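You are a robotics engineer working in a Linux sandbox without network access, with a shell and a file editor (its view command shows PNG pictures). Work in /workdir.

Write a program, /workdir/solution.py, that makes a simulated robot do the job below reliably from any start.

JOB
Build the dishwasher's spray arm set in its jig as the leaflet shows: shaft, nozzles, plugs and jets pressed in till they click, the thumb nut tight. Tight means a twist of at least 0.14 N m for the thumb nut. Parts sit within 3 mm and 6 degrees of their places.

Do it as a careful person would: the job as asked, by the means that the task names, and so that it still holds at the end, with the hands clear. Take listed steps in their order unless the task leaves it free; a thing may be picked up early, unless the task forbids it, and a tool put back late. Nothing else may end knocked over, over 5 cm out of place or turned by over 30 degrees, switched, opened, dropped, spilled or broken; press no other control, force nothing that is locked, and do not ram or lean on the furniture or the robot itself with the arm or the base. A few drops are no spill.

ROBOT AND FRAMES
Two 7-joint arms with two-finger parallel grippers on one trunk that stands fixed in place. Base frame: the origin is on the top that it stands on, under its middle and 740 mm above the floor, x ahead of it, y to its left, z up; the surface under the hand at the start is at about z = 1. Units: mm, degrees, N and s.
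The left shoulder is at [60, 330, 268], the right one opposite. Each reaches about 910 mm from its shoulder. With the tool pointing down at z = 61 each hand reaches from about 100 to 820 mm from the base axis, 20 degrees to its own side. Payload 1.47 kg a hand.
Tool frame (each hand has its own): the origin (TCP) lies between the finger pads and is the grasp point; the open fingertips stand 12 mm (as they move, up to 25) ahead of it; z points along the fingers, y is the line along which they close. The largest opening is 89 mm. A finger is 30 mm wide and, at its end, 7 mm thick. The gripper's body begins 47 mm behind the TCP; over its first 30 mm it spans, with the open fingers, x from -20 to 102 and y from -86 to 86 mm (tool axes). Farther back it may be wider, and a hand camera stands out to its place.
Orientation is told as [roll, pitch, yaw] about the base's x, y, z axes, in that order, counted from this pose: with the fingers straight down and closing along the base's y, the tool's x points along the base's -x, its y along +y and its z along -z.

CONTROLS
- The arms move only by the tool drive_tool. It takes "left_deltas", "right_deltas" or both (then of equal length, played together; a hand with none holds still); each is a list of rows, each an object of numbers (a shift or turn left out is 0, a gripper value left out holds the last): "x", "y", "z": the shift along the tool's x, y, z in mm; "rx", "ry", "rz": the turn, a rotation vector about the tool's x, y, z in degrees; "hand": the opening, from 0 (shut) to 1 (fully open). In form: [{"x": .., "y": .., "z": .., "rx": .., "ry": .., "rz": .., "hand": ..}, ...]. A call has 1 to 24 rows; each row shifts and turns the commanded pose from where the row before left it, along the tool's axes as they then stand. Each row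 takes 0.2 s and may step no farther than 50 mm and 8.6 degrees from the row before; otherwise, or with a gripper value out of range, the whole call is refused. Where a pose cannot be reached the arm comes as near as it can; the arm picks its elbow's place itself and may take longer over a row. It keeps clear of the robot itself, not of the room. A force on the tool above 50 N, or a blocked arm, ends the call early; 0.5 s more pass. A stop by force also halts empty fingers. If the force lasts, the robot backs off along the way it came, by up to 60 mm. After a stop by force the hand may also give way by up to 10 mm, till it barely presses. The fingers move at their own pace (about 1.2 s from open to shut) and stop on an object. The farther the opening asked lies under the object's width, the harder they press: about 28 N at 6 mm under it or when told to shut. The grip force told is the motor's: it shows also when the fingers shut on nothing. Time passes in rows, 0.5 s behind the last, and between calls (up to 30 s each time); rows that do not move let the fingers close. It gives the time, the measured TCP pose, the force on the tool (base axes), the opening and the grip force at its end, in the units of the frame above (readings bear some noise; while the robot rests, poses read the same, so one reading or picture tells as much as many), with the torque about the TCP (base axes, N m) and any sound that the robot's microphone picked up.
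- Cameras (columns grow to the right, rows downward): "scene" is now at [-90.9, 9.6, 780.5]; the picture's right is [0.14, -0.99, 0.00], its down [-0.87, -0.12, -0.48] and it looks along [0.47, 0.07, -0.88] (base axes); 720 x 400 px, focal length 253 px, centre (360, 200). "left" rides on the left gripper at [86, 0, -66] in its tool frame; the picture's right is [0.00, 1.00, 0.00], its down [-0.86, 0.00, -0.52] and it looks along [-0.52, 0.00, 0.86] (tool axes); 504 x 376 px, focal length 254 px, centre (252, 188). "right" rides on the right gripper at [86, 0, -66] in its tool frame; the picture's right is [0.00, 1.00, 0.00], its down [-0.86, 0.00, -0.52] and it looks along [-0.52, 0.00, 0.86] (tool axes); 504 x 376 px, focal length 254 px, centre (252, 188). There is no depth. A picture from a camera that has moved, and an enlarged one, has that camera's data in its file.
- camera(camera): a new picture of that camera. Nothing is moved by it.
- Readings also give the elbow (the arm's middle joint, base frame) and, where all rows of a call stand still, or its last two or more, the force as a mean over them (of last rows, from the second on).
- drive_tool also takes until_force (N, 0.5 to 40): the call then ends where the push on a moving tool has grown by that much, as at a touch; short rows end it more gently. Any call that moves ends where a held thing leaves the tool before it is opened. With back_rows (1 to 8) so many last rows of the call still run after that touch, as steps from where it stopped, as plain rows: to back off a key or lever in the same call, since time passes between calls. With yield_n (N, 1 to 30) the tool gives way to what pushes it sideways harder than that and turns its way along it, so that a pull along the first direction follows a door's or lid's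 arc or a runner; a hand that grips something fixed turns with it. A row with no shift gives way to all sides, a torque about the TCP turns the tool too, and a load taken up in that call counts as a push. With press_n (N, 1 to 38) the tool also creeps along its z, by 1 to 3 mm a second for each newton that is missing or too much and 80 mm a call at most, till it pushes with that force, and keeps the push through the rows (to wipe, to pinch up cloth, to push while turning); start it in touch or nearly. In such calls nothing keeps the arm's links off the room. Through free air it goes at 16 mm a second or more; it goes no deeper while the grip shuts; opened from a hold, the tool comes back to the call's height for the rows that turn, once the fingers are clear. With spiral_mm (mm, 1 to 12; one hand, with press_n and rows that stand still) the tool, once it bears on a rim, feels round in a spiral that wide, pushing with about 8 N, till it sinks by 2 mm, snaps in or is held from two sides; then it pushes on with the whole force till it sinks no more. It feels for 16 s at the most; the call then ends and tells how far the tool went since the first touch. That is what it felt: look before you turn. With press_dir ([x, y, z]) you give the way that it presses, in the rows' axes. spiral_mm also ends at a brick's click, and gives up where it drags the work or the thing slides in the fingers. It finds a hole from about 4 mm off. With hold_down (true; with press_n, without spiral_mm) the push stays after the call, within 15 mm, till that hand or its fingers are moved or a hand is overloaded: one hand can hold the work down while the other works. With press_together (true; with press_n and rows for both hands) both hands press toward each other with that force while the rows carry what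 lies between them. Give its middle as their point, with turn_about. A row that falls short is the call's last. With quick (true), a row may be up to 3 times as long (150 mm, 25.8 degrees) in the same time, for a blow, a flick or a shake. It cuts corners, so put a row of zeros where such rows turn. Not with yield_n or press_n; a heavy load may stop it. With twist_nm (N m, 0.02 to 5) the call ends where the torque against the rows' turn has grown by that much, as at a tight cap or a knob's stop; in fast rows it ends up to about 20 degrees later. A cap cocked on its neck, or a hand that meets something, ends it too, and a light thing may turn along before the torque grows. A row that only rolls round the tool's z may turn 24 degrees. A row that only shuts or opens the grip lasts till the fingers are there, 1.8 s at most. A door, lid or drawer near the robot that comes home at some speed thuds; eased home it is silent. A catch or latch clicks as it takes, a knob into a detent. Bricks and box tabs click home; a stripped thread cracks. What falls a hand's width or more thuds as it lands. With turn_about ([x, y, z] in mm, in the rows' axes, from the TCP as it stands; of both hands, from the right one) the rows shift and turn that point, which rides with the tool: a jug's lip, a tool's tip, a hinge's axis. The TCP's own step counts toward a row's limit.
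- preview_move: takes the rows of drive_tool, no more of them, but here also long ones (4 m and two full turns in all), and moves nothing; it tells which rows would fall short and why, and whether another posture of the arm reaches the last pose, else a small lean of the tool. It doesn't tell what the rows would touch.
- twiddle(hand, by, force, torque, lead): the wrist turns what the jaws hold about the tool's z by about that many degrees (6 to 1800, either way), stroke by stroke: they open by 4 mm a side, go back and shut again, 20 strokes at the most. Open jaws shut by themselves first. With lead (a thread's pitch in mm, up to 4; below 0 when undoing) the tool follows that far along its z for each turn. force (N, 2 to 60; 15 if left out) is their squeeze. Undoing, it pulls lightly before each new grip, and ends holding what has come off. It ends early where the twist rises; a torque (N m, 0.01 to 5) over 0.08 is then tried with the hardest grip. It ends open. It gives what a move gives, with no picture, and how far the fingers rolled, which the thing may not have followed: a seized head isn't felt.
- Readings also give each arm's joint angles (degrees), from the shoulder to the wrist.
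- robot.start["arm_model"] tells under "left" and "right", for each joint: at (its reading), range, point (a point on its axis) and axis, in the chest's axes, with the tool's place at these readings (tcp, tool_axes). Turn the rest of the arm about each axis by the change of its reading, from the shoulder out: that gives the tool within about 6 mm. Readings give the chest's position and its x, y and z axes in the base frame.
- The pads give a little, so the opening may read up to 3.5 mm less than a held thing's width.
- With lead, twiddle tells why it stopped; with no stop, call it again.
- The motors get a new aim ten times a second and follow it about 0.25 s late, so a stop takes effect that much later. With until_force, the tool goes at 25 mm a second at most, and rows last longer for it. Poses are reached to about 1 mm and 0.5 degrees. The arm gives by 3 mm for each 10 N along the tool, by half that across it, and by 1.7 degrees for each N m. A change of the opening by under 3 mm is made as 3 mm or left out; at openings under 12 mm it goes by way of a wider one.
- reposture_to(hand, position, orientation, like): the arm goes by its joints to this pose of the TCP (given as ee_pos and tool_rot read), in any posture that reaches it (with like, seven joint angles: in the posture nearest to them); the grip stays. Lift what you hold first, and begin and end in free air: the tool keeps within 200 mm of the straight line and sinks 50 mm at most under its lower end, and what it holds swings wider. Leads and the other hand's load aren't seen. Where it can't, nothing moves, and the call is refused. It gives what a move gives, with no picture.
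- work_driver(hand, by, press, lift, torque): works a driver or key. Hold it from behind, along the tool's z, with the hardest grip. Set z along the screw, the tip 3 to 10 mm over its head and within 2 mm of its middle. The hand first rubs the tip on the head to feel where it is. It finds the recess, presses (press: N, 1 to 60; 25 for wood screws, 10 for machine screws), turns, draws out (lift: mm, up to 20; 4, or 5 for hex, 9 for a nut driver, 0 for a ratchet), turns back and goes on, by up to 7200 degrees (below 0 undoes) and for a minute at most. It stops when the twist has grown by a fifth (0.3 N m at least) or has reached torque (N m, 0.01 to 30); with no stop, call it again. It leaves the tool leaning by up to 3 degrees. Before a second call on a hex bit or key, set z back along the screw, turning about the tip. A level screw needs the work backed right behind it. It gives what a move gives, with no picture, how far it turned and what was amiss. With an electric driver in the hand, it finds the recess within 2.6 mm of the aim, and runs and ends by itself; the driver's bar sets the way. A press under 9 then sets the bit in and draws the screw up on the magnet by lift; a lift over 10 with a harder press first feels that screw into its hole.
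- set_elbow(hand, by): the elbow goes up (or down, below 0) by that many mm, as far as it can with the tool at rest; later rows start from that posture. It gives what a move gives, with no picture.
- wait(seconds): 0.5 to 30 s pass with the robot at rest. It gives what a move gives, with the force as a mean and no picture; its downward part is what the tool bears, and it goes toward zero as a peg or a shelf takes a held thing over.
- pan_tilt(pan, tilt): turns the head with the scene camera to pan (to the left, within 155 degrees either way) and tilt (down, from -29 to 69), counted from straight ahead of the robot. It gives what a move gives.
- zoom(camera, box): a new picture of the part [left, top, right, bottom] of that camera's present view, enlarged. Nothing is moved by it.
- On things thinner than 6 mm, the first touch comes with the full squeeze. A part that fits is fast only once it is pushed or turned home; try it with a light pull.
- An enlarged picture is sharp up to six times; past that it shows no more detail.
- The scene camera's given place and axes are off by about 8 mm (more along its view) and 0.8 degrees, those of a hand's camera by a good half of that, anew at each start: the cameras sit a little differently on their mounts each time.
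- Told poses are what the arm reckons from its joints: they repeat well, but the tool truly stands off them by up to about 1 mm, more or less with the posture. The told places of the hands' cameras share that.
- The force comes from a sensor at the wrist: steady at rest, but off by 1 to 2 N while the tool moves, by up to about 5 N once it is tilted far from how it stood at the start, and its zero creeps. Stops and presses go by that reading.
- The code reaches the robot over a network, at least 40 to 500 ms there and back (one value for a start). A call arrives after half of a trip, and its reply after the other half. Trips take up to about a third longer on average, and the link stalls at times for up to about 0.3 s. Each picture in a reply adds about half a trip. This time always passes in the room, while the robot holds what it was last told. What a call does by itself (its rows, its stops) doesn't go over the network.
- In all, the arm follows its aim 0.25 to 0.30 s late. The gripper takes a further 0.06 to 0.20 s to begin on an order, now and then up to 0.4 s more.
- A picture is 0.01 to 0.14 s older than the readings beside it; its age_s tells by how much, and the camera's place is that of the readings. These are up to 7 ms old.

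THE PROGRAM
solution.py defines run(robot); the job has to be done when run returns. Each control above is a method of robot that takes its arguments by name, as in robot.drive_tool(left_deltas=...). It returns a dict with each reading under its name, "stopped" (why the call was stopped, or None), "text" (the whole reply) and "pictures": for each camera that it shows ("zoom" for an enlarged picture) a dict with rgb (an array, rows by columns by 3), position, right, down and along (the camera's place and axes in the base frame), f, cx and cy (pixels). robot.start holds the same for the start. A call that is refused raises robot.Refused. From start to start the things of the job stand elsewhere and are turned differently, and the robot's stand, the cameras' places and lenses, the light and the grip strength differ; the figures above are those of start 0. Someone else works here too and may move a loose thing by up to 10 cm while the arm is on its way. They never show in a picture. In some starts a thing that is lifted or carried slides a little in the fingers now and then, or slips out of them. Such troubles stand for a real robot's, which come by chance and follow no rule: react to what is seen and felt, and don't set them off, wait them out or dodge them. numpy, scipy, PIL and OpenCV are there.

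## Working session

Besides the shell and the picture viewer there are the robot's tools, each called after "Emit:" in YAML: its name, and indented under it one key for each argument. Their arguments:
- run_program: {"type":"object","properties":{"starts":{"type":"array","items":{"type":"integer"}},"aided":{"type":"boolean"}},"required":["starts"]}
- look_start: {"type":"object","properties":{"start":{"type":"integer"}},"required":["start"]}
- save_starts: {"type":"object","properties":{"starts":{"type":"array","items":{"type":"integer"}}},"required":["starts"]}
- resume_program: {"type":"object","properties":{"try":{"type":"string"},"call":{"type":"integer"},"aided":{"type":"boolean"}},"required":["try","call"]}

Start 0 reads:
time_s: 0.0
left_ee_pos: [371.1, 276.5, 339.3]
left_tool_rot: [0.0, 0.0, 0.0]
left_force: [0.0, 0.0, 0.0]
left_wrist_torque: [0.0, 0.0, 0.0]
left_grip_width: 88.8
left_grip_force: 0.1
left_joint angles: [64.1, -43.0, -36.0, 126.3, -23.7, 90.6, -144.2]
left_elbow: [14.0, 495.0, 511.0]
right_ee_pos: [495.4, -23.5, 310.6]
right_tool_rot: [0.0, 0.0, 0.1]
right_force: [0.0, 0.0, 0.0]
right_wrist_torque: [0.0, 0.0, 0.0]
right_grip_width: 88.8
right_grip_force: 0.0
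right_joint angles: [14.4, 11.4, 23.5, 90.3, -4.6, 79.3, -141.7]
right_elbow: [156.9, -283.1, 546.1]
chest position: [0.0, 0.0, 267.9]
chest axes: [[1.0, 0.0004, 0.0], [-0.0004, 1.0, 0.0], [0.0, 0.0, 1.0]]
head pan, tilt: [8.0, 61.6]
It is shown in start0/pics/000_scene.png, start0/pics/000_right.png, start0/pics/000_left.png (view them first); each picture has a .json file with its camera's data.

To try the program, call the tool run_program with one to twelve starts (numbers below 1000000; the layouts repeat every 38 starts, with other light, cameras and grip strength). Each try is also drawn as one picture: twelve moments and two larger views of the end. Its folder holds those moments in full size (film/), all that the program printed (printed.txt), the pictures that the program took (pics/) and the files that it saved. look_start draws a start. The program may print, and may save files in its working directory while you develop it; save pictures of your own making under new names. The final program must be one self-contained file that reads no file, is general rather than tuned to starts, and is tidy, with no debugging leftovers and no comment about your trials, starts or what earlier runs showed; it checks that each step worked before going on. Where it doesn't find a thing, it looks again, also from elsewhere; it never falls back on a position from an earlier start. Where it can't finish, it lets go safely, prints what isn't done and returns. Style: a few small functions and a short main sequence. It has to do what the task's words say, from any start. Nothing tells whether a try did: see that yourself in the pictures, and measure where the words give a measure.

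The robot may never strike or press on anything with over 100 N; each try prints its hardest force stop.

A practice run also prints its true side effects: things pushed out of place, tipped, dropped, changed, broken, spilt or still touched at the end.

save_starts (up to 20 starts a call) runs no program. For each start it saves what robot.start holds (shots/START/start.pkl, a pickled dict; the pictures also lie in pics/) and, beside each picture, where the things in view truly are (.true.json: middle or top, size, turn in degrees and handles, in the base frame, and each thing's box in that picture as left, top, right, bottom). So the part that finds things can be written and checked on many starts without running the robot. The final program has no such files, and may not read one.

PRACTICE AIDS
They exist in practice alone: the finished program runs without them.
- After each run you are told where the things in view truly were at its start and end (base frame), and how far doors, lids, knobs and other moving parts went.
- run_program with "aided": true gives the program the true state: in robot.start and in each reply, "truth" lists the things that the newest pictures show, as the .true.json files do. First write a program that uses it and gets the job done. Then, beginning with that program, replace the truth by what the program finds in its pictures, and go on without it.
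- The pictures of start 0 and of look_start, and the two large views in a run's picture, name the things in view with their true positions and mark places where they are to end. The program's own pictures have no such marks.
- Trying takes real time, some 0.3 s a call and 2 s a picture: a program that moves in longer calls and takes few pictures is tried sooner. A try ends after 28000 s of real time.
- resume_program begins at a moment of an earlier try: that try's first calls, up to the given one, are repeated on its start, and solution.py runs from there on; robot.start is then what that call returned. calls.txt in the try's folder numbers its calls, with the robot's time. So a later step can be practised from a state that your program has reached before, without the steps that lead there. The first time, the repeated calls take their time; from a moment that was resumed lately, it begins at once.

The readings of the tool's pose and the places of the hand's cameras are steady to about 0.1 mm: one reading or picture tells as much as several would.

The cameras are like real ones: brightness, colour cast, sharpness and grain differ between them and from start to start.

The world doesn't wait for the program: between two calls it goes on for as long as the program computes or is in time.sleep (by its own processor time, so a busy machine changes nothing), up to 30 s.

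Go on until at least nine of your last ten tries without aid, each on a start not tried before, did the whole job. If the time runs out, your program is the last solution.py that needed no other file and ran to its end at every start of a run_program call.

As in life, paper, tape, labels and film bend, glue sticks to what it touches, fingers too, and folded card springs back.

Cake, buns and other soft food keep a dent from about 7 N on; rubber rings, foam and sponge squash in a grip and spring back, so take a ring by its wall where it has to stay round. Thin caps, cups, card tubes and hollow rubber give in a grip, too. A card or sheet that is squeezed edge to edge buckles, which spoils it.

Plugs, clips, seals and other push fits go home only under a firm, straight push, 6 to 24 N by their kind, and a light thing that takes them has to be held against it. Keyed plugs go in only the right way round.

```bash
cd /workdir; ls -laR . | head -50; cat start0/pics/*.json
```

```text
.:
total 16
drwxr-xr-x  4 agent agent 4096 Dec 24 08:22 .
drwxr-xr-x 22 root  root  4096 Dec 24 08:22 ..
drwxr-xr-x  2 agent agent 4096 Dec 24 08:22 pics
drwxr-xr-x  3 agent agent 4096 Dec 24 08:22 start0

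./pics:
total 8
drwxr-xr-x 2 agent agent 4096 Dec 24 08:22 .
drwxr-xr-x 4 agent agent 4096 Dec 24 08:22 ..

./start0:
total 12
drwxr-xr-x 3 agent agent 4096 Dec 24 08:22 .
drwxr-xr-x 4 agent agent 4096 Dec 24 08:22 ..
drwxr-xr-x 2 agent agent 4096 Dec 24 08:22 pics

./start0/pics:
total 968
drwxr-xr-x 2 agent agent   4096 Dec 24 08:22 .
drwxr-xr-x 3 agent agent   4096 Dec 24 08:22 ..
-rw-r--r-- 1 agent agent    193 Jan  1  1970 000_left.json
-rw-r--r-- 1 agent agent 263903 Jan  1  1970 000_left.png
-rw-r--r-- 1 agent agent    192 Jan  1  1970 000_right.json
-rw-r--r-- 1 agent agent 273940 Jan  1  1970 000_right.png
-rw-r--r-- 1 agent agent    191 Jan  1  1970 000_scene.json
-rw-r--r-- 1 agent agent 426185 Jan  1  1970 000_scene.png
{"position": [284.5, 277.3, 406.6], "right": [-0.0011, 1.0, -0.0005], "down": [0.8562, 0.0012, 0.5167], "along": [0.5167, 0.0001, -0.8562], "f": 254.3, "cx": 252.0, "cy": 188.0, "age_s": 0.125}{"position": [409.0, -23.8, 377.1], "right": [-0.0012, 1.0, -0.0004], "down": [0.8566, 0.0013, 0.5159], "along": [0.5159, 0.0003, -0.8566], "f": 254.3, "cx": 252.0, "cy": 188.0, "age_s": 0.11}{"position": [-90.9, 9.6, 780.5], "right": [0.139, -0.9903, 0.0], "down": [-0.8711, -0.1223, -0.4756], "along": [0.471, 0.0661, -0.8796], "f": 252.7, "cx": 360.0, "cy": 200.0, "age_s": 0.124}
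```

View /workdir/start0/pics/000_scene.png

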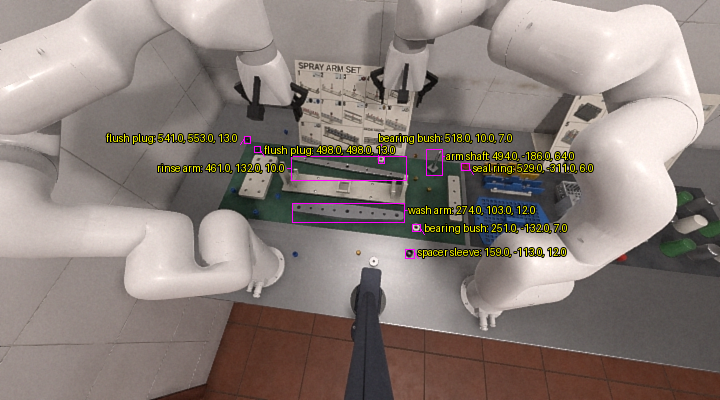

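View /workdir/start0/pics/000_right.png

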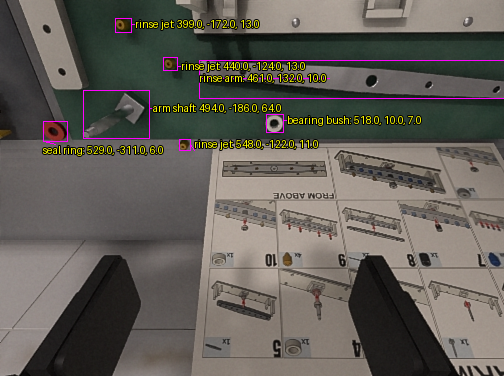

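View /workdir/start0/pics/000_left.png

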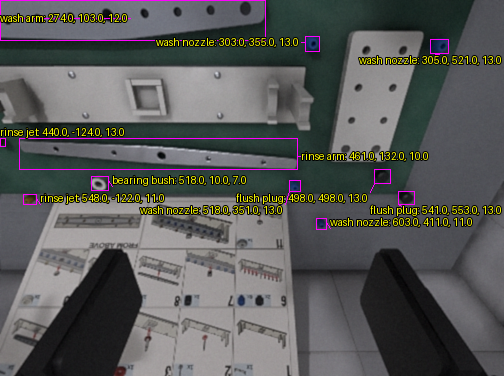

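Emit:
save_starts:
  starts: [0,1,2,3,4,5,6,7,8,9,10,11,12,13,14,15,16,17,18,19]

```text
shots/0: start.pkl, pics/000_scene.true.json, pics/000_right.true.json, pics/000_left.true.json
shots/1: start.pkl, pics/000_scene.true.json, pics/000_right.true.json, pics/000_left.true.json
shots/2: start.pkl, pics/000_scene.true.json, pics/000_right.true.json, pics/000_left.true.json
shots/3: start.pkl, pics/000_scene.true.json, pics/000_right.true.json, pics/000_left.true.json
shots/4: start.pkl, pics/000_scene.true.json, pics/000_right.true.json, pics/000_left.true.json
shots/5: start.pkl, pics/000_scene.true.json, pics/000_right.true.json, pics/000_left.true.json
shots/6: start.pkl, pics/000_scene.true.json, pics/000_right.true.json, pics/000_left.true.json
shots/7: start.pkl, pics/000_scene.true.json, pics/000_right.true.json, pics/000_left.true.json
shots/8: start.pkl, pics/000_scene.true.json, pics/000_right.true.json, pics/000_left.true.json
shots/9: start.pkl, pics/000_scene.true.json, pics/000_right.true.json, pics/000_left.true.json
shots/10: start.pkl, pics/000_scene.true.json, pics/000_right.true.json, pics/000_left.true.json
shots/11: start.pkl, pics/000_scene.true.json, pics/000_right.true.json, pics/000_left.true.json
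shots/12: start.pkl, pics/000_scene.true.json, pics/000_right.true.json, pics/000_left.true.json
shots/13: start.pkl, pics/000_scene.true.json, pics/000_right.true.json, pics/000_left.true.json
shots/14: start.pkl, pics/000_scene.true.json, pics/000_right.true.json, pics/000_left.true.json
shots/15: start.pkl, pics/000_scene.true.json, pics/000_right.true.json, pics/000_left.true.json
shots/16: start.pkl, pics/000_scene.true.json, pics/000_right.true.json, pics/000_left.true.json
shots/17: start.pkl, pics/000_scene.true.json, pics/000_right.true.json, pics/000_left.true.json
shots/18: start.pkl, pics/000_scene.true.json, pics/000_right.true.json, pics/000_left.true.json
shots/19: start.pkl, pics/000_scene.true.json, pics/000_right.true.json, pics/000_left.true.json
```

```bash
cd /workdir; ls -R shots | head -30; cat shots/0/pics/*scene.true.json; nproc; free -g; python3 -V; pip list 2>/dev/null
```

```text
shots:
0
1
10
11
12
13
14
15
16
17
18
19
2
3
4
5
6
7
8
9

shots/0:
pics
start.pkl

shots/0/pics:
000_left.json
000_left.png
000_left.true.json
{"time_s": 0.0, "things": [{"name": "seal ring", "centre": [529.0, -311.0, 6.0], "size": [29.0, 28.0, 8.0], "yaw": 58.0, "tilt": 0, "foot_top_z": [2.0, 10.0], "box": [461, 163, 469, 170]}, {"name": "bearing bush", "centre": [518.0, 10.0, 7.0], "size": [24.0, 23.0, 10.0], "yaw": 95.0, "tilt": 0, "foot_top_z": [2.0, 12.0], "box": [378, 156, 384, 163]}, {"name": "bearing bush", "centre": [251.0, -132.0, 7.0], "size": [24.0, 23.0, 10.0], "yaw": 85.0, "tilt": 0, "foot_top_z": [2.0, 12.0], "box": [412, 224, 420, 231]}, {"name": "spacer sleeve", "centre": [159.0, -113.0, 12.0], "size": [22.0, 21.0, 24.0], "yaw": -77.0, "tilt": 0, "foot_top_z": [0.0, 24.0], "box": [405, 249, 414, 258]}, {"name": "wash arm", "centre": [274.0, 103.0, 12.0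], "size": [380.0, 50.0, 20.0], "yaw": -88.0, "tilt": 0, "foot_top_z": [2.0, 22.0], "box": [292, 203, 404, 222]}, {"name": "rinse arm", "centre": [461.0, 132.0, 10.0], "size": [440.0, 29.0, 16.0], "yaw": -94.0, "tilt": 0, "foot_top_z": [2.0, 18.0], "box": [291, 156, 406, 180]}, {"name": "arm shaft", "centre": [494.0, -186.0, 64.0], "size": [30.0, 30.0, 123.0], "yaw": 48.0, "tilt": 0, "foot_top_z": [2.0, 125.0], "box": [426, 149, 442, 175]}, {"name": "flush plug", "centre": [498.0, 498.0, 13.0], "size": [21.0, 21.0, 22.0], "yaw": -82.0, "tilt": 0, "foot_top_z": [2.0, 24.0], "box": [254, 146, 260, 152]}, {"name": "flush plug", "centre": [541.0, 553.0, 13.0], "size": [21.0, 21.0, 22.0], "yaw": 170.0, "tilt": 0, "foot_top_z": [2.0, 24.0], "box": [244, 136, 250, 143]}, {"name": "wash nozzle", "centre": [303.0, 355.0, 13.0], "size": [16.0, 16.0, 22.0], "yaw": -81.0, "tilt": 0, "foot_top_z": [2.0, 24.0]}, {"name": "wash nozzle", "centre": [518.0, 351.0, 13.0], "size": [16.0, 16.0, 22.0], "yaw": 98.0, "tilt": 0, "foot_top_z": [2.0, 24.0]}, {"name": "wash nozzle", "centre": [305.0, 521.0, 13.0], "size": [16.0, 16.0, 22.0], "yaw": -53.0, "tilt": 0, "foot_top_z": [2.0, 24.0]}, {"name": "wash nozzle", "centre": [603.0, 411.0, 11.0], "size": [16.0, 16.0, 22.0], "yaw": 142.0, "tilt": 0, "foot_top_z": [0.0, 22.0]}, {"name": "rinse jet", "centre": [440.0, -124.0, 13.0], "size": [14.0, 14.0, 21.0], "yaw": 57.0, "tilt": 0, "foot_top_z": [2.0, 23.0]}, {"name": "rinse jet", "centre": [399.0, -172.0, 13.0], "size": [14.0, 14.0, 21.0], "yaw": -16.0, "tilt": 0, "foot_top_z": [2.0, 23.0]}, {"name": "rinse jet", "centre": [548.0, -122.0, 11.0], "size": [14.0, 14.0, 21.0], "yaw": 82.0, "tilt": 0, "foot_top_z": [0.0, 21.0]}]}2
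               total        used        free      shared  buff/cache   available
Mem:               3           0           3           0           0           3
Swap:              0           0           0
Python 3.13.15
```

Emit:
save_starts:
  starts: [20,21,22,23,24,25,26,27,28,29,30,31,32,33,34,35,36,37]

```text
shots/20: start.pkl, pics/000_scene.true.json, pics/000_right.true.json, pics/000_left.true.json
shots/21: start.pkl, pics/000_scene.true.json, pics/000_right.true.json, pics/000_left.true.json
shots/22: start.pkl, pics/000_scene.true.json, pics/000_right.true.json, pics/000_left.true.json
shots/23: start.pkl, pics/000_scene.true.json, pics/000_right.true.json, pics/000_left.true.json
shots/24: start.pkl, pics/000_scene.true.json, pics/000_right.true.json, pics/000_left.true.json
shots/25: start.pkl, pics/000_scene.true.json, pics/000_right.true.json, pics/000_left.true.json
shots/26: start.pkl, pics/000_scene.true.json, pics/000_right.true.json, pics/000_left.true.json
shots/27: start.pkl, pics/000_scene.true.json, pics/000_right.true.json, pics/000_left.true.json
shots/28: start.pkl, pics/000_scene.true.json, pics/000_right.true.json, pics/000_left.true.json
shots/29: start.pkl, pics/000_scene.true.json, pics/000_right.true.json, pics/000_left.true.json
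shots/30: start.pkl, pics/000_scene.true.json, pics/000_right.true.json, pics/000_left.true.json
shots/31: start.pkl, pics/000_scene.true.json, pics/000_right.true.json, pics/000_left.true.json
shots/32: start.pkl, pics/000_scene.true.json, pics/000_right.true.json, pics/000_left.true.json
shots/33: start.pkl, pics/000_scene.true.json, pics/000_right.true.json, pics/000_left.true.json
shots/34: start.pkl, pics/000_scene.true.json, pics/000_right.true.json, pics/000_left.true.json
shots/35: start.pkl, pics/000_scene.true.json, pics/000_right.true.json, pics/000_left.true.json
shots/36: start.pkl, pics/000_scene.true.json, pics/000_right.true.json, pics/000_left.true.json
shots/37: start.pkl, pics/000_scene.true.json, pics/000_right.true.json, pics/000_left.true.json
```

```bash
cd /workdir; python3 -c "
import pickle, numpy as np, scipy, cv2, PIL
print(np.__version__, scipy.__version__, cv2.__version__, PIL.__version__)
d=pickle.load(open('shots/0/start.pkl','rb'))
for k,v in d.items():
    if k=='pictures':
        for c,p in v.items(): print(c,{a:(b if a!='rgb' else b.shape) for a,b in p.items()})
    else: print(k,':',v)
"; cat shots/0/pics/*right.true.json; echo; cat shots/0/pics/*left.true.json; python3 -c "import matplotlib"; python3 -c "import torch"; python3 -c "import sklearn"; python3 -c "import numba"; which gcc g++ cc
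```

```text
2.3.5 1.16.1 4.12.0 12.3.0
stopped : None
text : time_s: 0.0
left_ee_pos: [371.1, 276.5, 339.3]
left_tool_rot: [0.0, 0.0, 0.0]
left_force: [0.0, 0.0, 0.0]
left_wrist_torque: [0.0, 0.0, 0.0]
left_grip_width: 88.8
left_grip_force: 0.1
left_joint angles: [64.1, -43.0, -36.0, 126.3, -23.7, 90.6, -144.2]
left_elbow: [14.0, 495.0, 511.0]
right_ee_pos: [495.4, -23.5, 310.6]
right_tool_rot: [0.0, 0.0, 0.1]
right_force: [0.0, 0.0, 0.0]
right_wrist_torque: [0.0, 0.0, 0.0]
right_grip_width: 88.8
right_grip_force: 0.0
right_joint angles: [14.4, 11.4, 23.5, 90.3, -4.6, 79.3, -141.7]
right_elbow: [156.9, -283.1, 546.1]
chest position: [0.0, 0.0, 267.9]
chest axes: [[1.0, 0.0004, 0.0], [-0.0004, 1.0, 0.0], [0.0, 0.0, 1.0]]
head pan, tilt: [8.0, 61.6]
time_s : 0.0
left_ee_pos : [371.1, 276.5, 339.3]
left_tool_rot : [0.0, 0.0, 0.0]
left_force : [0.0, 0.0, 0.0]
left_wrist_torque : [0.0, 0.0, 0.0]
left_grip_width : 88.8
left_grip_force : 0.1
left_joint angles : [64.1, -43.0, -36.0, 126.3, -23.7, 90.6, -144.2]
left_elbow : [14.0, 495.0, 511.0]
right_ee_pos : [495.4, -23.5, 310.6]
right_tool_rot : [0.0, 0.0, 0.1]
right_force : [0.0, 0.0, 0.0]
right_wrist_torque : [0.0, 0.0, 0.0]
right_grip_width : 88.8
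right_grip_force : 0.0
right_joint angles : [14.4, 11.4, 23.5, 90.3, -4.6, 79.3, -141.7]
right_elbow : [156.9, -283.1, 546.1]
chest position : [0.0, 0.0, 267.9]
chest axes : [[1.0, 0.0004, 0.0], [-0.0004, 1.0, 0.0], [0.0, 0.0, 1.0]]
head pan, tilt : [8.0, 61.6]
scene {'position': array([-90.9,   9.6, 780.5]), 'right': array([ 0.139 , -0.9903,  0.    ]), 'down': array([-0.8711, -0.1223, -0.4756]), 'along': array([ 0.471 ,  0.0661, -0.8796]), 'f': 252.7, 'cx': 360.0, 'cy': 200.0, 'age_s': 0.124, 'rgb': (400, 720, 3)}
right {'position': array([409. , -23.8, 377.1]), 'right': array([-1.2e-03,  1.0e+00, -4.0e-04]), 'down': array([0.8566, 0.0013, 0.5159]), 'along': array([ 5.159e-01,  3.000e-04, -8.566e-01]), 'f': 254.3, 'cx': 252.0, 'cy': 188.0, 'age_s': 0.11, 'rgb': (376, 504, 3)}
left {'position': array([284.5, 277.3, 406.6]), 'right': array([-1.1e-03,  1.0e+00, -5.0e-04]), 'down': array([0.8562, 0.0012, 0.5167]), 'along': array([ 5.167e-01,  1.000e-04, -8.562e-01]), 'f': 254.3, 'cx': 252.0, 'cy': 188.0, 'age_s': 0.125, 'rgb': (376, 504, 3)}
arm_model : {'left': {'at': [64.09, -42.99, -36.04, 126.3, -23.68, 90.62, -144.2], 'range': [[-175.0, 175.0], [-116.0, 118.0], [-175.0, 175.0], [-3.0, 181.0], [-175.0, 175.0], [-95.0, 178.0], [-175.0, 175.0]], 'point': [[60.0, 330.0, 0.0], [60.0, 330.0, 0.0], [-27.3, 509.7, 214.3], [14.0, 495.3, 243.3], [309.4, 320.7, 318.2], [309.4, 320.7, 318.2], [371.1, 276.3, 221.2]], 'axis': [[0.0, 0.0, -1.0], [0.8995, 0.437, 0.0], [0.298, -0.6134, -0.7314], [0.5393, 0.7404, -0.4012], [-0.8112, 0.5846, -0.0114], [0.5847, 0.8113, 0.0004], [-0.0007, 0.0, 1.0]], 'slides': [False, False, False, False, False, False, False], 'tcp': [371.2, 276.3, 71.4], 'tool_axes': [[-1.0, -0.0003, -0.0007], [-0.0003, 1.0, 0.0], [0.0007, 0.0, -1.0]]}, 'right': {'at': [14.39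, 11.44, 23.51, 90.28, -4.62, 79.25, -141.68], 'range': [[-175.0, 175.0], [-116.0, 118.0], [-175.0, 175.0], [-3.0, 181.0], [-175.0, 175.0], [-95.0, 178.0], [-175.0, 175.0]], 'point': [[60.0, -330.0, 0.0], [60.0, -330.0, 0.0], [116.3, -315.6, 287.2], [156.8, -283.5, 277.7], [435.8, -70.7, 289.7], [435.8, -70.7, 289.7], [495.5, -23.6, 192.7]], 'axis': [[0.0, 0.0, 1.0], [-0.2485, 0.9686, 0.0], [0.1921, 0.0493, 0.9801], [-0.6066, 0.7911, 0.0791], [0.7705, 0.6095, -0.1865], [-0.6204, 0.7843, 0.0], [0.0, 0.0, -1.0]], 'slides': [False, False, False, False, False, False, False], 'tcp': [495.5, -23.6, 42.9], 'tool_axes': [[-1.0, -0.0005, 0.0], [-0.0005, 1.0, 0.0], [0.0, 0.0, -1.0]]}}
{"time_s": 0.0, "things": [{"name": "seal ring", "centre": [529.0, -311.0, 6.0], "size": [29.0, 28.0, 8.0], "yaw": 58.0, "tilt": 0, "foot_top_z": [2.0, 10.0], "box": [43, 121, 67, 141]}, {"name": "bearing bush", "centre": [518.0, 10.0, 7.0], "size": [24.0, 23.0, 10.0], "yaw": 95.0, "tilt": 0, "foot_top_z": [2.0, 12.0], "box": [266, 114, 283, 132]}, {"name": "bearing bush", "centre": [251.0, -132.0, 7.0], "size": [24.0, 23.0, 10.0], "yaw": 85.0, "tilt": 0, "foot_top_z": [2.0, 12.0]}, {"name": "spacer sleeve", "centre": [159.0, -113.0, 12.0], "size": [22.0, 21.0, 24.0], "yaw": -77.0, "tilt": 0, "foot_top_z": [0.0, 24.0]}, {"name": "wash arm", "centre": [274.0, 103.0, 12.0], "size": [380.0, 50.0, 20.0], "yaw": -88.0, "tilt": 0, "foot_top_z": [2.0, 22.0]}, {"name": "rinse arm", "centre": [461.0, 132.0, 10.0], "size": [440.0, 29.0, 16.0], "yaw": -94.0, "tilt": 0, "foot_top_z": [2.0, 18.0], "box": [199, 60, 504, 98]}, {"name": "arm shaft", "centre": [494.0, -186.0, 64.0], "size": [30.0, 30.0, 123.0], "yaw": 48.0, "tilt": 0, "foot_top_z": [2.0, 125.0], "box": [83, 90, 149, 138]}, {"name": "flush plug", "centre":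 [498.0, 498.0, 13.0], "size": [21.0, 21.0, 22.0], "yaw": -82.0, "tilt": 0, "foot_top_z": [2.0, 24.0]}, {"name": "flush plug", "centre": [541.0, 553.0, 13.0], "size": [21.0, 21.0, 22.0], "yaw": 170.0, "tilt": 0, "foot_top_z": [2.0, 24.0]}, {"name": "wash nozzle", "centre": [303.0, 355.0, 13.0], "size": [16.0, 16.0, 22.0], "yaw": -81.0, "tilt": 0, "foot_top_z": [2.0, 24.0]}, {"name": "wash nozzle", "centre": [518.0, 351.0, 13.0], "size": [16.0, 16.0, 22.0], "yaw": 98.0, "tilt": 0, "foot_top_z": [2.0, 24.0]}, {"name": "wash nozzle", "centre": [305.0, 521.0, 13.0], "size": [16.0, 16.0, 22.0], "yaw": -53.0, "tilt": 0, "foot_top_z": [2.0, 24.0]}, {"name": "wash nozzle", "centre": [603.0, 411.0, 11.0], "size": [16.0, 16.0, 22.0], "yaw": 142.0, "tilt": 0, "foot_top_z": [0.0, 22.0]}, {"name": "rinse jet", "centre": [440.0, -124.0, 13.0], "size": [14.0, 14.0, 21.0], "yaw": 57.0, "tilt": 0, "foot_top_z": [2.0, 23.0], "box": [163, 57, 177, 70]}, {"name": "rinse jet", "centre": [399.0, -172.0, 13.0], "size": [14.0, 14.0, 21.0], "yaw": -16.0, "tilt": 0, "foot_top_z": [2.0, 23.0], "box": [115, 18, 131, 32]}, {"name": "rinse jet", "centre": [548.0, -122.0, 11.0], "size": [14.0, 14.0, 21.0], "yaw": 82.0, "tilt": 0, "foot_top_z": [0.0, 21.0], "box": [179, 139, 190, 150]}]}
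{"time_s": 0.0, "things": [{"name": "seal ring", "centre": [529.0, -311.0, 6.0], "size": [29.0, 28.0, 8.0], "yaw": 58.0, "tilt": 0, "foot_top_z": [2.0, 10.0]}, {"name": "bearing bush", "centre": [518.0, 10.0, 7.0], "size": [24.0, 23.0, 10.0], "yaw": 95.0, "tilt": 0, "foot_top_z": [2.0, 12.0], "box": [91, 176, 108, 190]}, {"name": "bearing bush", "centre": [251.0, -132.0, 7.0], "size": [24.0, 23.0, 10.0], "yaw": 85.0, "tilt": 0, "foot_top_z": [2.0, 12.0]}, {"name": "spacer sleeve", "centre": [159.0, -113.0, 12.0], "size": [22.0, 21.0, 24.0], "yaw": -77.0, "tilt": 0, "foot_top_z": [0.0, 24.0]}, {"name": "wash arm", "centre": [274.0, 103.0, 12.0], "size": [380.0, 50.0, 20.0], "yaw": -88.0, "tilt": 0, "foot_top_z": [2.0, 22.0], "box": [0, 0, 265, 40]}, {"name": "rinse arm", "centre": [461.0, 132.0, 10.0], "size": [440.0, 29.0, 16.0], "yaw": -94.0, "tilt": 0, "foot_top_z": [2.0, 18.0], "box": [19, 138, 297, 169]}, {"name": "arm shaft", "centre": [494.0, -186.0, 64.0], "size": [30.0, 30.0, 123.0], "yaw": 48.0, "tilt": 0, "foot_top_z": [2.0, 125.0]}, {"name": "flush plug", "centre": [498.0, 498.0, 13.0], "size": [21.0, 21.0, 22.0], "yaw": -82.0, "tilt": 0, "foot_top_z": [2.0, 24.0], "box": [374, 169, 390, 183]}, {"name": "flush plug", "centre": [541.0, 553.0, 13.0], "size": [21.0, 21.0, 22.0], "yaw": 170.0, "tilt": 0, "foot_top_z": [2.0, 24.0], "box": [398, 191, 414, 204]}, {"name": "wash nozzle", "centre": [303.0, 355.0, 13.0], "size": [16.0, 16.0, 22.0], "yaw": -81.0, "tilt": 0, "foot_top_z": [2.0, 24.0], "box": [305, 36, 319, 51]}, {"name": "wash nozzle", "centre": [518.0, 351.0, 13.0], "size": [16.0, 16.0, 22.0], "yaw": 98.0, "tilt": 0, "foot_top_z": [2.0, 24.0], "box": [289, 180, 300, 191]}, {"name": "wash nozzle", "centre": [305.0, 521.0, 13.0], "size": [16.0, 16.0, 22.0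], "yaw": -53.0, "tilt": 0, "foot_top_z": [2.0, 24.0], "box": [430, 39, 448, 53]}, {"name": "wash nozzle", "centre": [603.0, 411.0, 11.0], "size": [16.0, 16.0, 22.0], "yaw": 142.0, "tilt": 0, "foot_top_z": [0.0, 22.0], "box": [316, 218, 326, 229]}, {"name": "rinse jet", "centre": [440.0, -124.0, 13.0], "size": [14.0, 14.0, 21.0], "yaw": 57.0, "tilt": 0, "foot_top_z": [2.0, 23.0], "box": [0, 138, 5, 146]}, {"name": "rinse jet", "centre": [399.0, -172.0, 13.0], "size": [14.0, 14.0, 21.0], "yaw": -16.0, "tilt": 0, "foot_top_z": [2.0, 23.0]}, {"name": "rinse jet", "centre": [548.0, -122.0, 11.0], "size": [14.0, 14.0, 21.0], "yaw": 82.0, "tilt": 0, "foot_top_z": [0.0, 21.0], "box": [23, 194, 36, 204]}]}Traceback (most recent call last):
  File "<string>", line 1, in <module>
    import matplotlib
ModuleNotFoundError: No module named 'matplotlib'
Traceback (most recent call last):
  File "<string>", line 1, in <module>
    import torch
ModuleNotFoundError: No module named 'torch'
Traceback (most recent call last):
  File "<string>", line 1, in <module>
    import sklearn
ModuleNotFoundError: No module named 'sklearn'
Traceback (most recent call last):
  File "<string>", line 1, in <module>
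    import numba
ModuleNotFoundError: No module named 'numba'
which: no gcc in (/usr/local/sbin:/usr/local/bin:/usr/sbin:/usr/bin:/sbin:/bin)
which: no g++ in (/usr/local/sbin:/usr/local/bin:/usr/sbin:/usr/bin:/sbin:/bin)
which: no cc in (/usr/local/sbin:/usr/local/bin:/usr/sbin:/usr/bin:/sbin:/bin)
```

```bash
cd /workdir; cat > solution.py <<'E'
import numpy as np
from PIL import Image
def run(robot):
    print(robot.start.get('truth'))
    print([a for a in dir(robot) if not a.startswith('_')])
    r=robot.zoom(camera='scene',box=[280,50,430,160])
    print(r['text']); print({k:(v if k!='rgb' else v.shape) for k,v in r['pictures']['zoom'].items()})
    r=robot.zoom(camera='scene',box=[220,120,480,280])
    print(r.get('truth'))
    r=robot.zoom(camera='scene',box=[270,140,420,230])
    r=robot.zoom(camera='right',box=[200,140,400,290])
    print(r['text']); print({k:(v if k!='rgb' else v.shape) for k,v in r['pictures']['zoom'].items()})
    r=robot.zoom(camera='left',box=[0,0,330,200])
    r=robot.drive_tool(left_deltas=[{'y':40}]*3,right_deltas=[{'y':-40}]*3)
    print(r['text']); print(r['pictures'].keys())
    r=robot.pan_tilt(pan=8,tilt=40)
    print(r['text']); print(r['pictures'].keys())
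    r=robot.zoom(camera='scene',box=[290,150,430,270])
    print(r['text']); print({k:(v if k!='rgb' else v.shape) for k,v in r['pictures']['zoom'].items()})
E
```

```text
(no output)
```

Emit:
run_program:
  starts: [0]
  aided: true

```text
start 0: the program ran to its end; ended at 6 s after 8 calls; force stops 0; side effects: none; picture: runs/003_start0/film.png
truly, at the start (base frame, mm): seal ring middle [529.0, -311.0, 6.0], turned 58.0 degrees; bearing bush middle [518.0, 10.0, 7.0], turned 95.0 degrees; bearing bush middle [251.0, -132.0, 7.0], turned 85.0 degrees; spacer sleeve middle [159.0, -113.0, 12.0], turned -77.0 degrees; wash arm middle [274.0, 103.0, 12.0], turned -88.0 degrees; rinse arm middle [461.0, 132.0, 10.0], turned -94.0 degrees; arm shaft middle [494.0, -186.0, 64.0], turned 48.0 degrees; flush plug middle [498.0, 498.0, 13.0], turned -82.0 degrees; flush plug middle [541.0, 553.0, 13.0], turned 170.0 degrees; wash nozzle middle [303.0, 355.0, 13.0], turned -81.0 degrees; wash nozzle middle [518.0, 351.0, 13.0], turned 98.0 degrees; wash nozzle middle [305.0, 521.0, 13.0], turned -53.0 degrees; wash nozzle middle [603.0, 411.0, 11.0], turned 142.0 degrees; rinse jet middle [440.0, -124.0, 13.0], turned 57.0 degrees; rinse jet middle [399.0, -172.0, 13.0], turned -16.0 degrees; rinse jet middle [548.0, -122.0, 11.0], turned 82.0 degrees
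truly, at the end (base frame, mm): seal ring middle [529.0, -311.0, 6.0], turned 58.0 degrees; bearing bush middle [518.0, 10.0, 7.0], turned 95.0 degrees; bearing bush middle [251.0, -132.0, 7.0], turned 85.0 degrees; spacer sleeve middle [159.0, -113.0, 12.0], turned -77.0 degrees; wash arm middle [274.0, 103.0, 12.0], turned -88.0 degrees; rinse arm middle [461.0, 132.0, 10.0], turned -94.0 degrees; arm shaft middle [494.0, -186.0, 64.0], turned 48.0 degrees; flush plug middle [498.0, 498.0, 13.0], turned -82.0 degrees; flush plug middle [541.0, 553.0, 13.0], turned 170.0 degrees; wash nozzle middle [303.0, 355.0, 13.0], turned -81.0 degrees; wash nozzle middle [518.0, 351.0, 13.0], turned 98.0 degrees; wash nozzle middle [107.0, 242.0, 11.0], turned -116.0 degrees; wash nozzle middle [231.0, 411.0, 13.0], turned -54.0 degrees; wash nozzle middle [305.0, 521.0, 13.0], turned -53.0 degrees; wash nozzle middle [603.0, 411.0, 11.0], turned 142.0 degrees; rinse jet middle [440.0, -124.0, 13.0], turned 57.0 degrees
16.0, 16.0, 22.0], 'yaw': -53.0, 'tilt': 0, 'foot_top_z': [2.0, 24.0]}, {'name': 'wash nozzle', 'centre': [603.0, 411.0, 11.0], 'size': [16.0, 16.0, 22.0], 'yaw': 142.0, 'tilt': 0, 'foot_top_z': [0.0, 22.0]}, {'name': 'rinse jet', 'centre': [440.0, -124.0, 13.0], 'size': [14.0, 14.0, 21.0], 'yaw': 57.0, 'tilt': 0, 'foot_top_z': [2.0, 23.0]}]
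2.51 times; it has an f, cx and cy of its own
{'position': array([409. , -23.9, 377.1]), 'right': array([-8.e-04,  1.e+00, -4.e-04]), 'down': array([0.8566, 0.0009, 0.5159]), 'along': array([ 5.159e-01,  1.000e-04, -8.566e-01]), 'f': 637.5, 'cx': 131.7, 'cy': 120.3, 'age_s': 0.137, 'rgb': (376, 504, 3)}
time_s: 4.1
left_ee_pos: [370.9, 396.9, 339.8]
left_tool_rot: [-0.1, 0.0, 0.1]
left_force: [0.1, 0.0, -0.2]
left_wrist_torque: [0.0, 0.01, 0.01]
left_grip_width: 88.8
left_grip_force: 0.1
left_joint angles: [56.8, -51.0, -42.4, 124.8, -31.7, 96.4, -156.9]
left_elbow: [-22.1, 520.0, 482.8]
right_ee_pos: [495.0, -143.6, 311.0]
right_tool_rot: [0.1, 0.0, 0.1]
right_force: [0.0, 0.2, 0.3]
right_wrist_torque: [-0.03, 0.01, 0.0]
right_grip_width: 88.8
right_grip_force: 0.0
right_joint angles: [5.5, -1.4, 17.5, 104.7, 0.5, 76.5, -157.2]
right_elbow: [101.0, -310.0, 561.9]
left joints allow a turn about the tool's z of: [70.0, -360.0]
right joints allow a turn about the tool's z of: [330.0, -10.0]
chest position: [0.0, 0.0, 267.9]
chest axes: [[1.0, 0.0, 0.0], [0.0, 1.0, 0.0], [0.0, 0.0, 1.0]]
head pan, tilt: [8.0, 61.6]
dict_keys([])
time_s: 5.7
left_ee_pos: [371.1, 396.2, 339.3]
left_tool_rot: [0.0, 0.0, 0.0]
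left_force: [0.1, -0.2, -0.2]
left_wrist_torque: [0.02, 0.01, 0.01]
left_grip_width: 88.8
left_grip_force: 0.1
left_joint angles: [56.9, -50.9, -42.3, 124.8, -31.7, 96.3, -156.9]
left_elbow: [-21.1, 519.1, 483.0]
right_ee_pos: [495.1, -143.2, 310.9]
right_tool_rot: [0.0, 0.0, 0.0]
right_force: [0.2, 0.1, 0.1]
right_wrist_torque: [-0.02, 0.03, 0.0]
right_grip_width: 88.8
right_grip_force: 0.1
right_joint angles: [5.5, -1.3, 17.5, 104.6, 0.4, 76.6, -157.1]
right_elbow: [102.1, -310.0, 561.9]
chest position: [0.0, 0.0, 267.9]
chest axes: [[1.0, 0.0, 0.0], [0.0, 1.0, 0.0], [0.0, 0.0, 1.0]]
head pan, tilt: [8.0, 40.0]
dict_keys([])
3.33 times; it has an f, cx and cy of its own
{'position': array([-67.8,  12.9, 811.6]), 'right': array([ 0.1387, -0.9903,  0.    ]), 'down': array([-0.6359, -0.089 , -0.7666]), 'along': array([ 0.7592,  0.1063, -0.6421]), 'f': 842.4, 'cx': 360.0, 'cy': 166.7, 'age_s': 0.128, 'rgb': (400, 720, 3)}
```

```bash
cd /workdir; ls -R runs/003_start0; cat runs/003_start0/calls.txt; cut -c1-600 runs/003_start0/printed.txt | head -20
```

```text
runs/003_start0:
calls.txt
film
film.png
pics
printed.txt
solution.py

runs/003_start0/film:
00_0s.png
01_0s.png
02_0s.png
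03_6s.png
04_6s.png
05_6s.png
06_6s.png
07_6s.png
08_6s.png
09_6s.png
10_6s.png
11_6s.png

runs/003_start0/pics:
000_left.json
000_left.png
000_right.json
000_right.png
000_scene.json
000_scene.png
001_zoom.json
001_zoom.png
002_zoom.json
002_zoom.png
003_zoom.json
003_zoom.png
004_zoom.json
004_zoom.png
005_zoom.json
005_zoom.png
009_zoom.json
009_zoom.png
1 0.2 s zoom
2 0.7 s zoom
3 1.2 s zoom
4 1.8 s zoom
5 2.3 s zoom
6 4.1 s drive_tool
7 5.7 s pan_tilt
8 6.1 s zoom
[{'name': 'seal ring', 'centre': [529.0, -311.0, 6.0], 'size': [29.0, 28.0, 8.0], 'yaw': 58.0, 'tilt': 0, 'foot_top_z': [2.0, 10.0]}, {'name': 'bearing bush', 'centre': [518.0, 10.0, 7.0], 'size': [24.0, 23.0, 10.0], 'yaw': 95.0, 'tilt': 0, 'foot_top_z': [2.0, 12.0]}, {'name': 'bearing bush', 'centre': [251.0, -132.0, 7.0], 'size': [24.0, 23.0, 10.0], 'yaw': 85.0, 'tilt': 0, 'foot_top_z': [2.0, 12.0]}, {'name': 'spacer sleeve', 'centre': [159.0, -113.0, 12.0], 'size': [22.0, 21.0, 24.0], 'yaw': -77.0, 'tilt': 0, 'foot_top_z': [0.0, 24.0]}, {'name': 'wash arm', 'centre': [274.0, 103.0, 12.0], '
['Refused', 'start']
3.64 times; it has an f, cx and cy of its own
{'position': array([-90.9,   9.7, 780.5]), 'right': array([ 0.1386, -0.9903,  0.    ]), 'down': array([-0.8712, -0.1219, -0.4756]), 'along': array([ 0.471 ,  0.0659, -0.8796]), 'f': 918.9, 'cx': 378.2, 'cy': 545.5, 'age_s': 0.111, 'rgb': (400, 720, 3)}
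[{'name': 'seal ring', 'centre': [529.0, -311.0, 6.0], 'size': [29.0, 28.0, 8.0], 'yaw': 58.0, 'tilt': 0, 'foot_top_z': [2.0, 10.0]}, {'name': 'bearing bush', 'centre': [518.0, 10.0, 7.0], 'size': [24.0, 23.0, 10.0], 'yaw': 95.0, 'tilt': 0, 'foot_top_z': [2.0, 12.0]}, {'name': 'bearing bush', 'centre': [251.0, -132.0, 7.0], 'size': [24.0, 23.0, 10.0], 'yaw': 85.0, 'tilt': 0, 'foot_top_z': [2.0, 12.0]}, {'name': 'spacer sleeve', 'centre': [159.0, -113.0, 12.0], 'size': [22.0, 21.0, 24.0], 'yaw': -77.0, 'tilt': 0, 'foot_top_z': [0.0, 24.0]}, {'name': 'wash arm', 'centre': [274.0, 103.0, 12.0], '
2.51 times; it has an f, cx and cy of its own
{'position': array([409. , -23.9, 377.1]), 'right': array([-8.e-04,  1.e+00, -4.e-04]), 'down': array([0.8566, 0.0009, 0.5159]), 'along': array([ 5.159e-01,  1.000e-04, -8.566e-01]), 'f': 637.5, 'cx': 131.7, 'cy': 120.3, 'age_s': 0.137, 'rgb': (376, 504, 3)}
time_s: 4.1
left_ee_pos: [370.9, 396.9, 339.8]
left_tool_rot: [-0.1, 0.0, 0.1]
left_force: [0.1, 0.0, -0.2]
left_wrist_torque: [0.0, 0.01, 0.01]
left_grip_width: 88.8
left_grip_force: 0.1
left_joint angles: [56.8, -51.0, -42.4, 124.8, -31.7, 96.4, -156.9]
left_elbow: [-22.1, 520.0, 482.8]
right_ee_pos: [495.0, -143.6, 311.0]
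right_tool_rot: [0.1, 0.0, 0.1]
right_force: [0.0, 0.2, 0.3]
right_wrist_torque: [-0.03, 0.01, 0.0]
```

View /workdir/runs/003_start0/film.png

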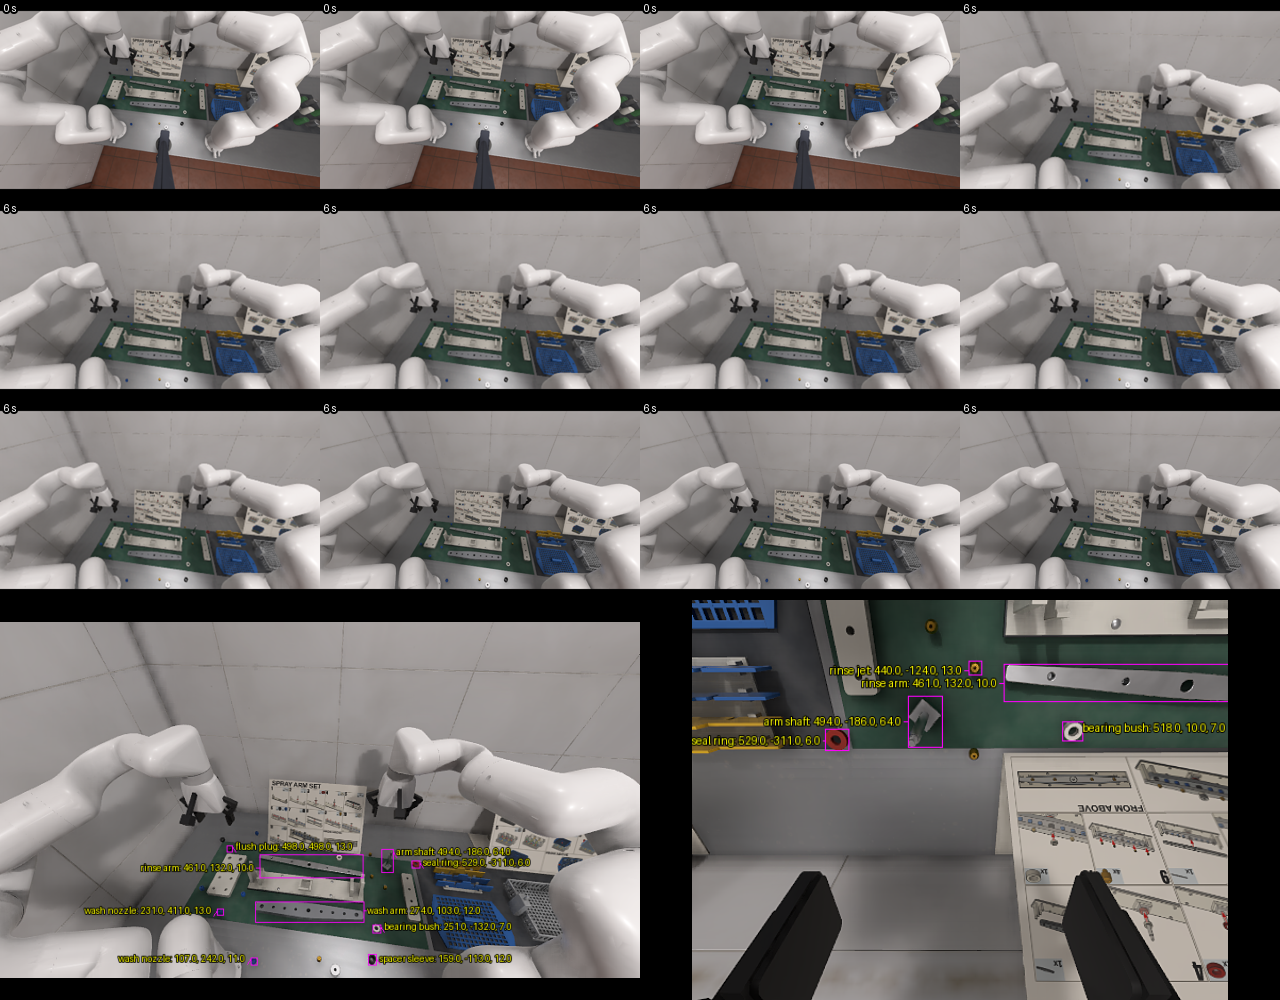

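View /workdir/runs/003_start0/pics/009_zoom.png

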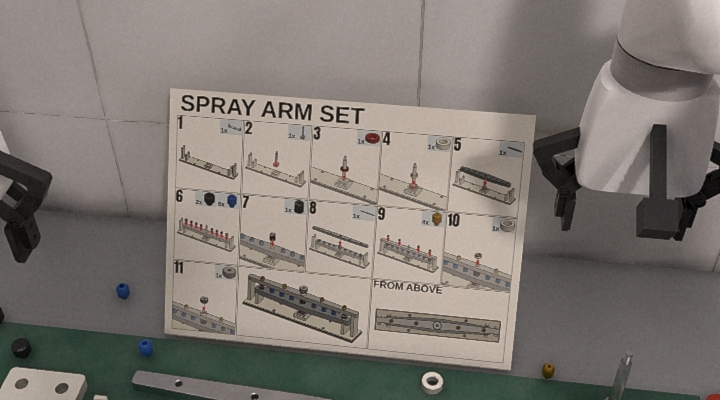

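View /workdir/runs/003_start0/pics/002_zoom.png

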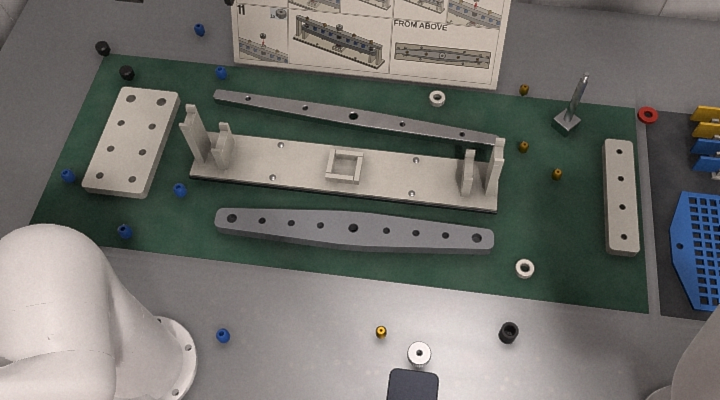

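View /workdir/runs/003_start0/pics/003_zoom.png

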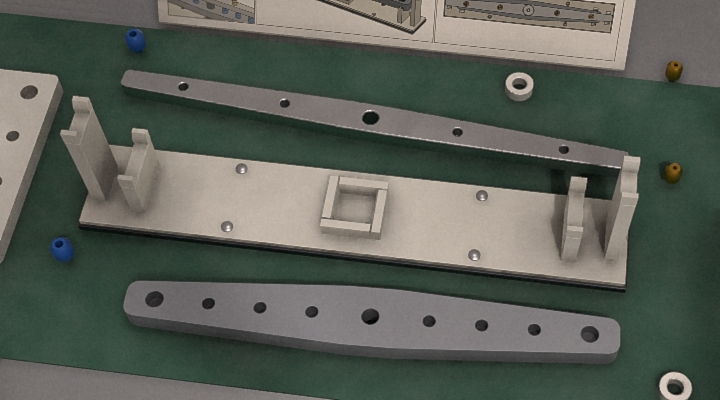

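```bash
cd /workdir; cat > solution.py <<'E'
import numpy as np
from PIL import Image
from scipy.spatial.transform import Rotation as Rot
R0=np.diag([-1.,1,-1])
def rotof(rpy): return Rot.from_euler('xyz',rpy,degrees=True).as_matrix()@R0
def go(robot,st,h,p,rpy):
    p0=np.array(st[h+'_ee_pos']);Ra=rotof(st[h+'_tool_rot']);Rb=rotof(rpy)
    rv=Rot.from_matrix(Ra.T@Rb).as_rotvec(degrees=True)
    d=np.array(p)-p0
    n=int(max(np.linalg.norm(d)/45,np.linalg.norm(rv)/8))+1
    rows=[];R=Ra
    for i in range(n):
        s=R.T@d/n
        rows.append(dict(x=s[0],y=s[1],z=s[2],rx=rv[0]/n,ry=rv[1]/n,rz=rv[2]/n))
        R=R@Rot.from_rotvec(rv/n,degrees=True).as_matrix()
    for i in range(0,n,24):
        st=robot.drive_tool(**{h+'_deltas':rows[i:i+24]})
    print(st['text'])
    return st
def run(robot):
    r=robot.drive_tool(left_deltas=[{'y':40}]*3,right_deltas=[{'y':-40}]*3)
    r=robot.pan_tilt(pan=8,tilt=40)
    robot.zoom(camera='scene',box=[295,172,415,238])
    robot.zoom(camera='scene',box=[295,200,415,266])
    r=go(robot,r,'right',[400,80,260],[0,-25,0])
    r=robot.wait(seconds=0.5)
    robot.camera(camera='right')
    for y in (60,130,200):
      for x in (120,210,300):
        robot.zoom(camera='right',box=[x,y,x+100,y+75])
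E
```

```text
(no output)
```

Emit:
run_program:
  starts: [0]
  aided: true

```text
start 0: the program ran to its end; ended at 13 s after 16 calls; force stops 0; side effects: none; picture: runs/004_start0/film.png
truly, at the start (base frame, mm): seal ring middle [529.0, -311.0, 6.0], turned 58.0 degrees; bearing bush middle [518.0, 10.0, 7.0], turned 95.0 degrees; bearing bush middle [251.0, -132.0, 7.0], turned 85.0 degrees; spacer sleeve middle [159.0, -113.0, 12.0], turned -77.0 degrees; wash arm middle [274.0, 103.0, 12.0], turned -88.0 degrees; rinse arm middle [461.0, 132.0, 10.0], turned -94.0 degrees; arm shaft middle [494.0, -186.0, 64.0], turned 48.0 degrees; flush plug middle [498.0, 498.0, 13.0], turned -82.0 degrees; flush plug middle [541.0, 553.0, 13.0], turned 170.0 degrees; wash nozzle middle [303.0, 355.0, 13.0], turned -81.0 degrees; wash nozzle middle [518.0, 351.0, 13.0], turned 98.0 degrees; wash nozzle middle [305.0, 521.0, 13.0], turned -53.0 degrees; wash nozzle middle [603.0, 411.0, 11.0], turned 142.0 degrees; rinse jet middle [440.0, -124.0, 13.0], turned 57.0 degrees; rinse jet middle [399.0, -172.0, 13.0], turned -16.0 degrees; rinse jet middle [548.0, -122.0, 11.0], turned 82.0 degrees
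truly, at the end (base frame, mm): seal ring middle [529.0, -311.0, 6.0], turned 58.0 degrees; bearing bush middle [518.0, 10.0, 7.0], turned 95.0 degrees; bearing bush middle [251.0, -132.0, 7.0], turned 85.0 degrees; spacer sleeve middle [159.0, -113.0, 12.0], turned -77.0 degrees; wash arm middle [274.0, 103.0, 12.0], turned -88.0 degrees; rinse arm middle [461.0, 132.0, 10.0], turned -94.0 degrees; arm shaft middle [494.0, -186.0, 64.0], turned 48.0 degrees; flush plug middle [498.0, 498.0, 13.0], turned -82.0 degrees; flush plug middle [541.0, 553.0, 13.0], turned 170.0 degrees; wash nozzle middle [303.0, 355.0, 13.0], turned -81.0 degrees; wash nozzle middle [518.0, 351.0, 13.0], turned 98.0 degrees; wash nozzle middle [107.0, 242.0, 11.0], turned -116.0 degrees; wash nozzle middle [231.0, 411.0, 13.0], turned -54.0 degrees; wash nozzle middle [305.0, 521.0, 13.0], turned -53.0 degrees; wash nozzle middle [603.0, 411.0, 11.0], turned 142.0 degrees; rinse jet middle [440.0, -124.0, 13.0], turned 57.0 degrees
time_s: 6.3
left_ee_pos: [371.3, 396.0, 339.3]
left_tool_rot: [0.0, 0.0, 0.0]
left_force: [-0.3, 0.3, 0.2]
left_wrist_torque: [-0.04, -0.04, 0.0]
left_grip_width: 88.8
left_grip_force: 0.1
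left_joint angles: [56.9, -50.9, -42.3, 124.9, -31.7, 96.2, -156.8]
left_elbow: [-21.1, 519.0, 482.8]
right_ee_pos: [400.5, 79.9, 259.8]
right_tool_rot: [0.0, -24.9, -0.1]
right_force: [0.5, 0.0, 0.2]
right_wrist_torque: [-0.01, 0.09, -0.01]
right_grip_width: 88.8
right_grip_force: 0.0
right_joint angles: [20.5, 1.9, 37.5, 115.2, -28.1, 52.9, -106.9]
right_elbow: [97.0, -282.1, 558.8]
right joints allow a turn about the tool's z of: [280.0, -60.0]
chest position: [0.0, 0.0, 267.9]
chest axes: [[1.0, 0.0, 0.0], [0.0, 1.0, 0.0], [0.0, 0.0, 1.0]]
head pan, tilt: [8.0, 40.1]
```

```bash
cd /workdir; ls runs/004_start0/pics; cat > mont.py <<'E'
import sys
from PIL import Image, ImageDraw
def mont(files,out,cols=3,rot=False,scale=1.0,label=True):
    ims=[Image.open(f).convert('RGB') for f in files]
    if rot: ims=[i.rotate(180) for i in ims]
    ims=[i.resize((int(i.width*scale),int(i.height*scale)),Image.LANCZOS) for i in ims]
    w=max(i.width for i in ims);h=max(i.height for i in ims)
    rows=(len(ims)+cols-1)//cols
    M=Image.new('RGB',(w*cols,h*rows))
    for k,i in enumerate(ims):
        M.paste(i,(k%cols*w,k//cols*h))
        if label: ImageDraw.Draw(M).text((k%cols*w+2,k//cols*h+2),'/'.join(files[k].split('/')[-3::2]),fill=(255,255,0))
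    M.save(out)
if __name__=='__main__':
    out,cols,scale,rot=sys.argv[1],int(sys.argv[2]),float(sys.argv[3]),int(sys.argv[4])
    mont(sys.argv[5:],out,cols,rot,scale)
E
python3 mont.py /tmp/m.png 3 1 1 $(ls runs/004_start0/pics/*zoom.png | tail -9 | tac); python3 mont.py /tmp/m2.png 1 2 0 $(ls runs/004_start0/pics/*zoom.png | head -2)
```

```text
000_left.json
000_left.png
000_right.json
000_right.png
000_scene.json
000_scene.png
003_zoom.json
003_zoom.png
004_zoom.json
004_zoom.png
008_right.json
008_right.png
009_zoom.json
009_zoom.png
010_zoom.json
010_zoom.png
011_zoom.json
011_zoom.png
012_zoom.json
012_zoom.png
013_zoom.json
013_zoom.png
014_zoom.json
014_zoom.png
015_zoom.json
015_zoom.png
017_zoom.json
017_zoom.png
018_zoom.json
018_zoom.png
```

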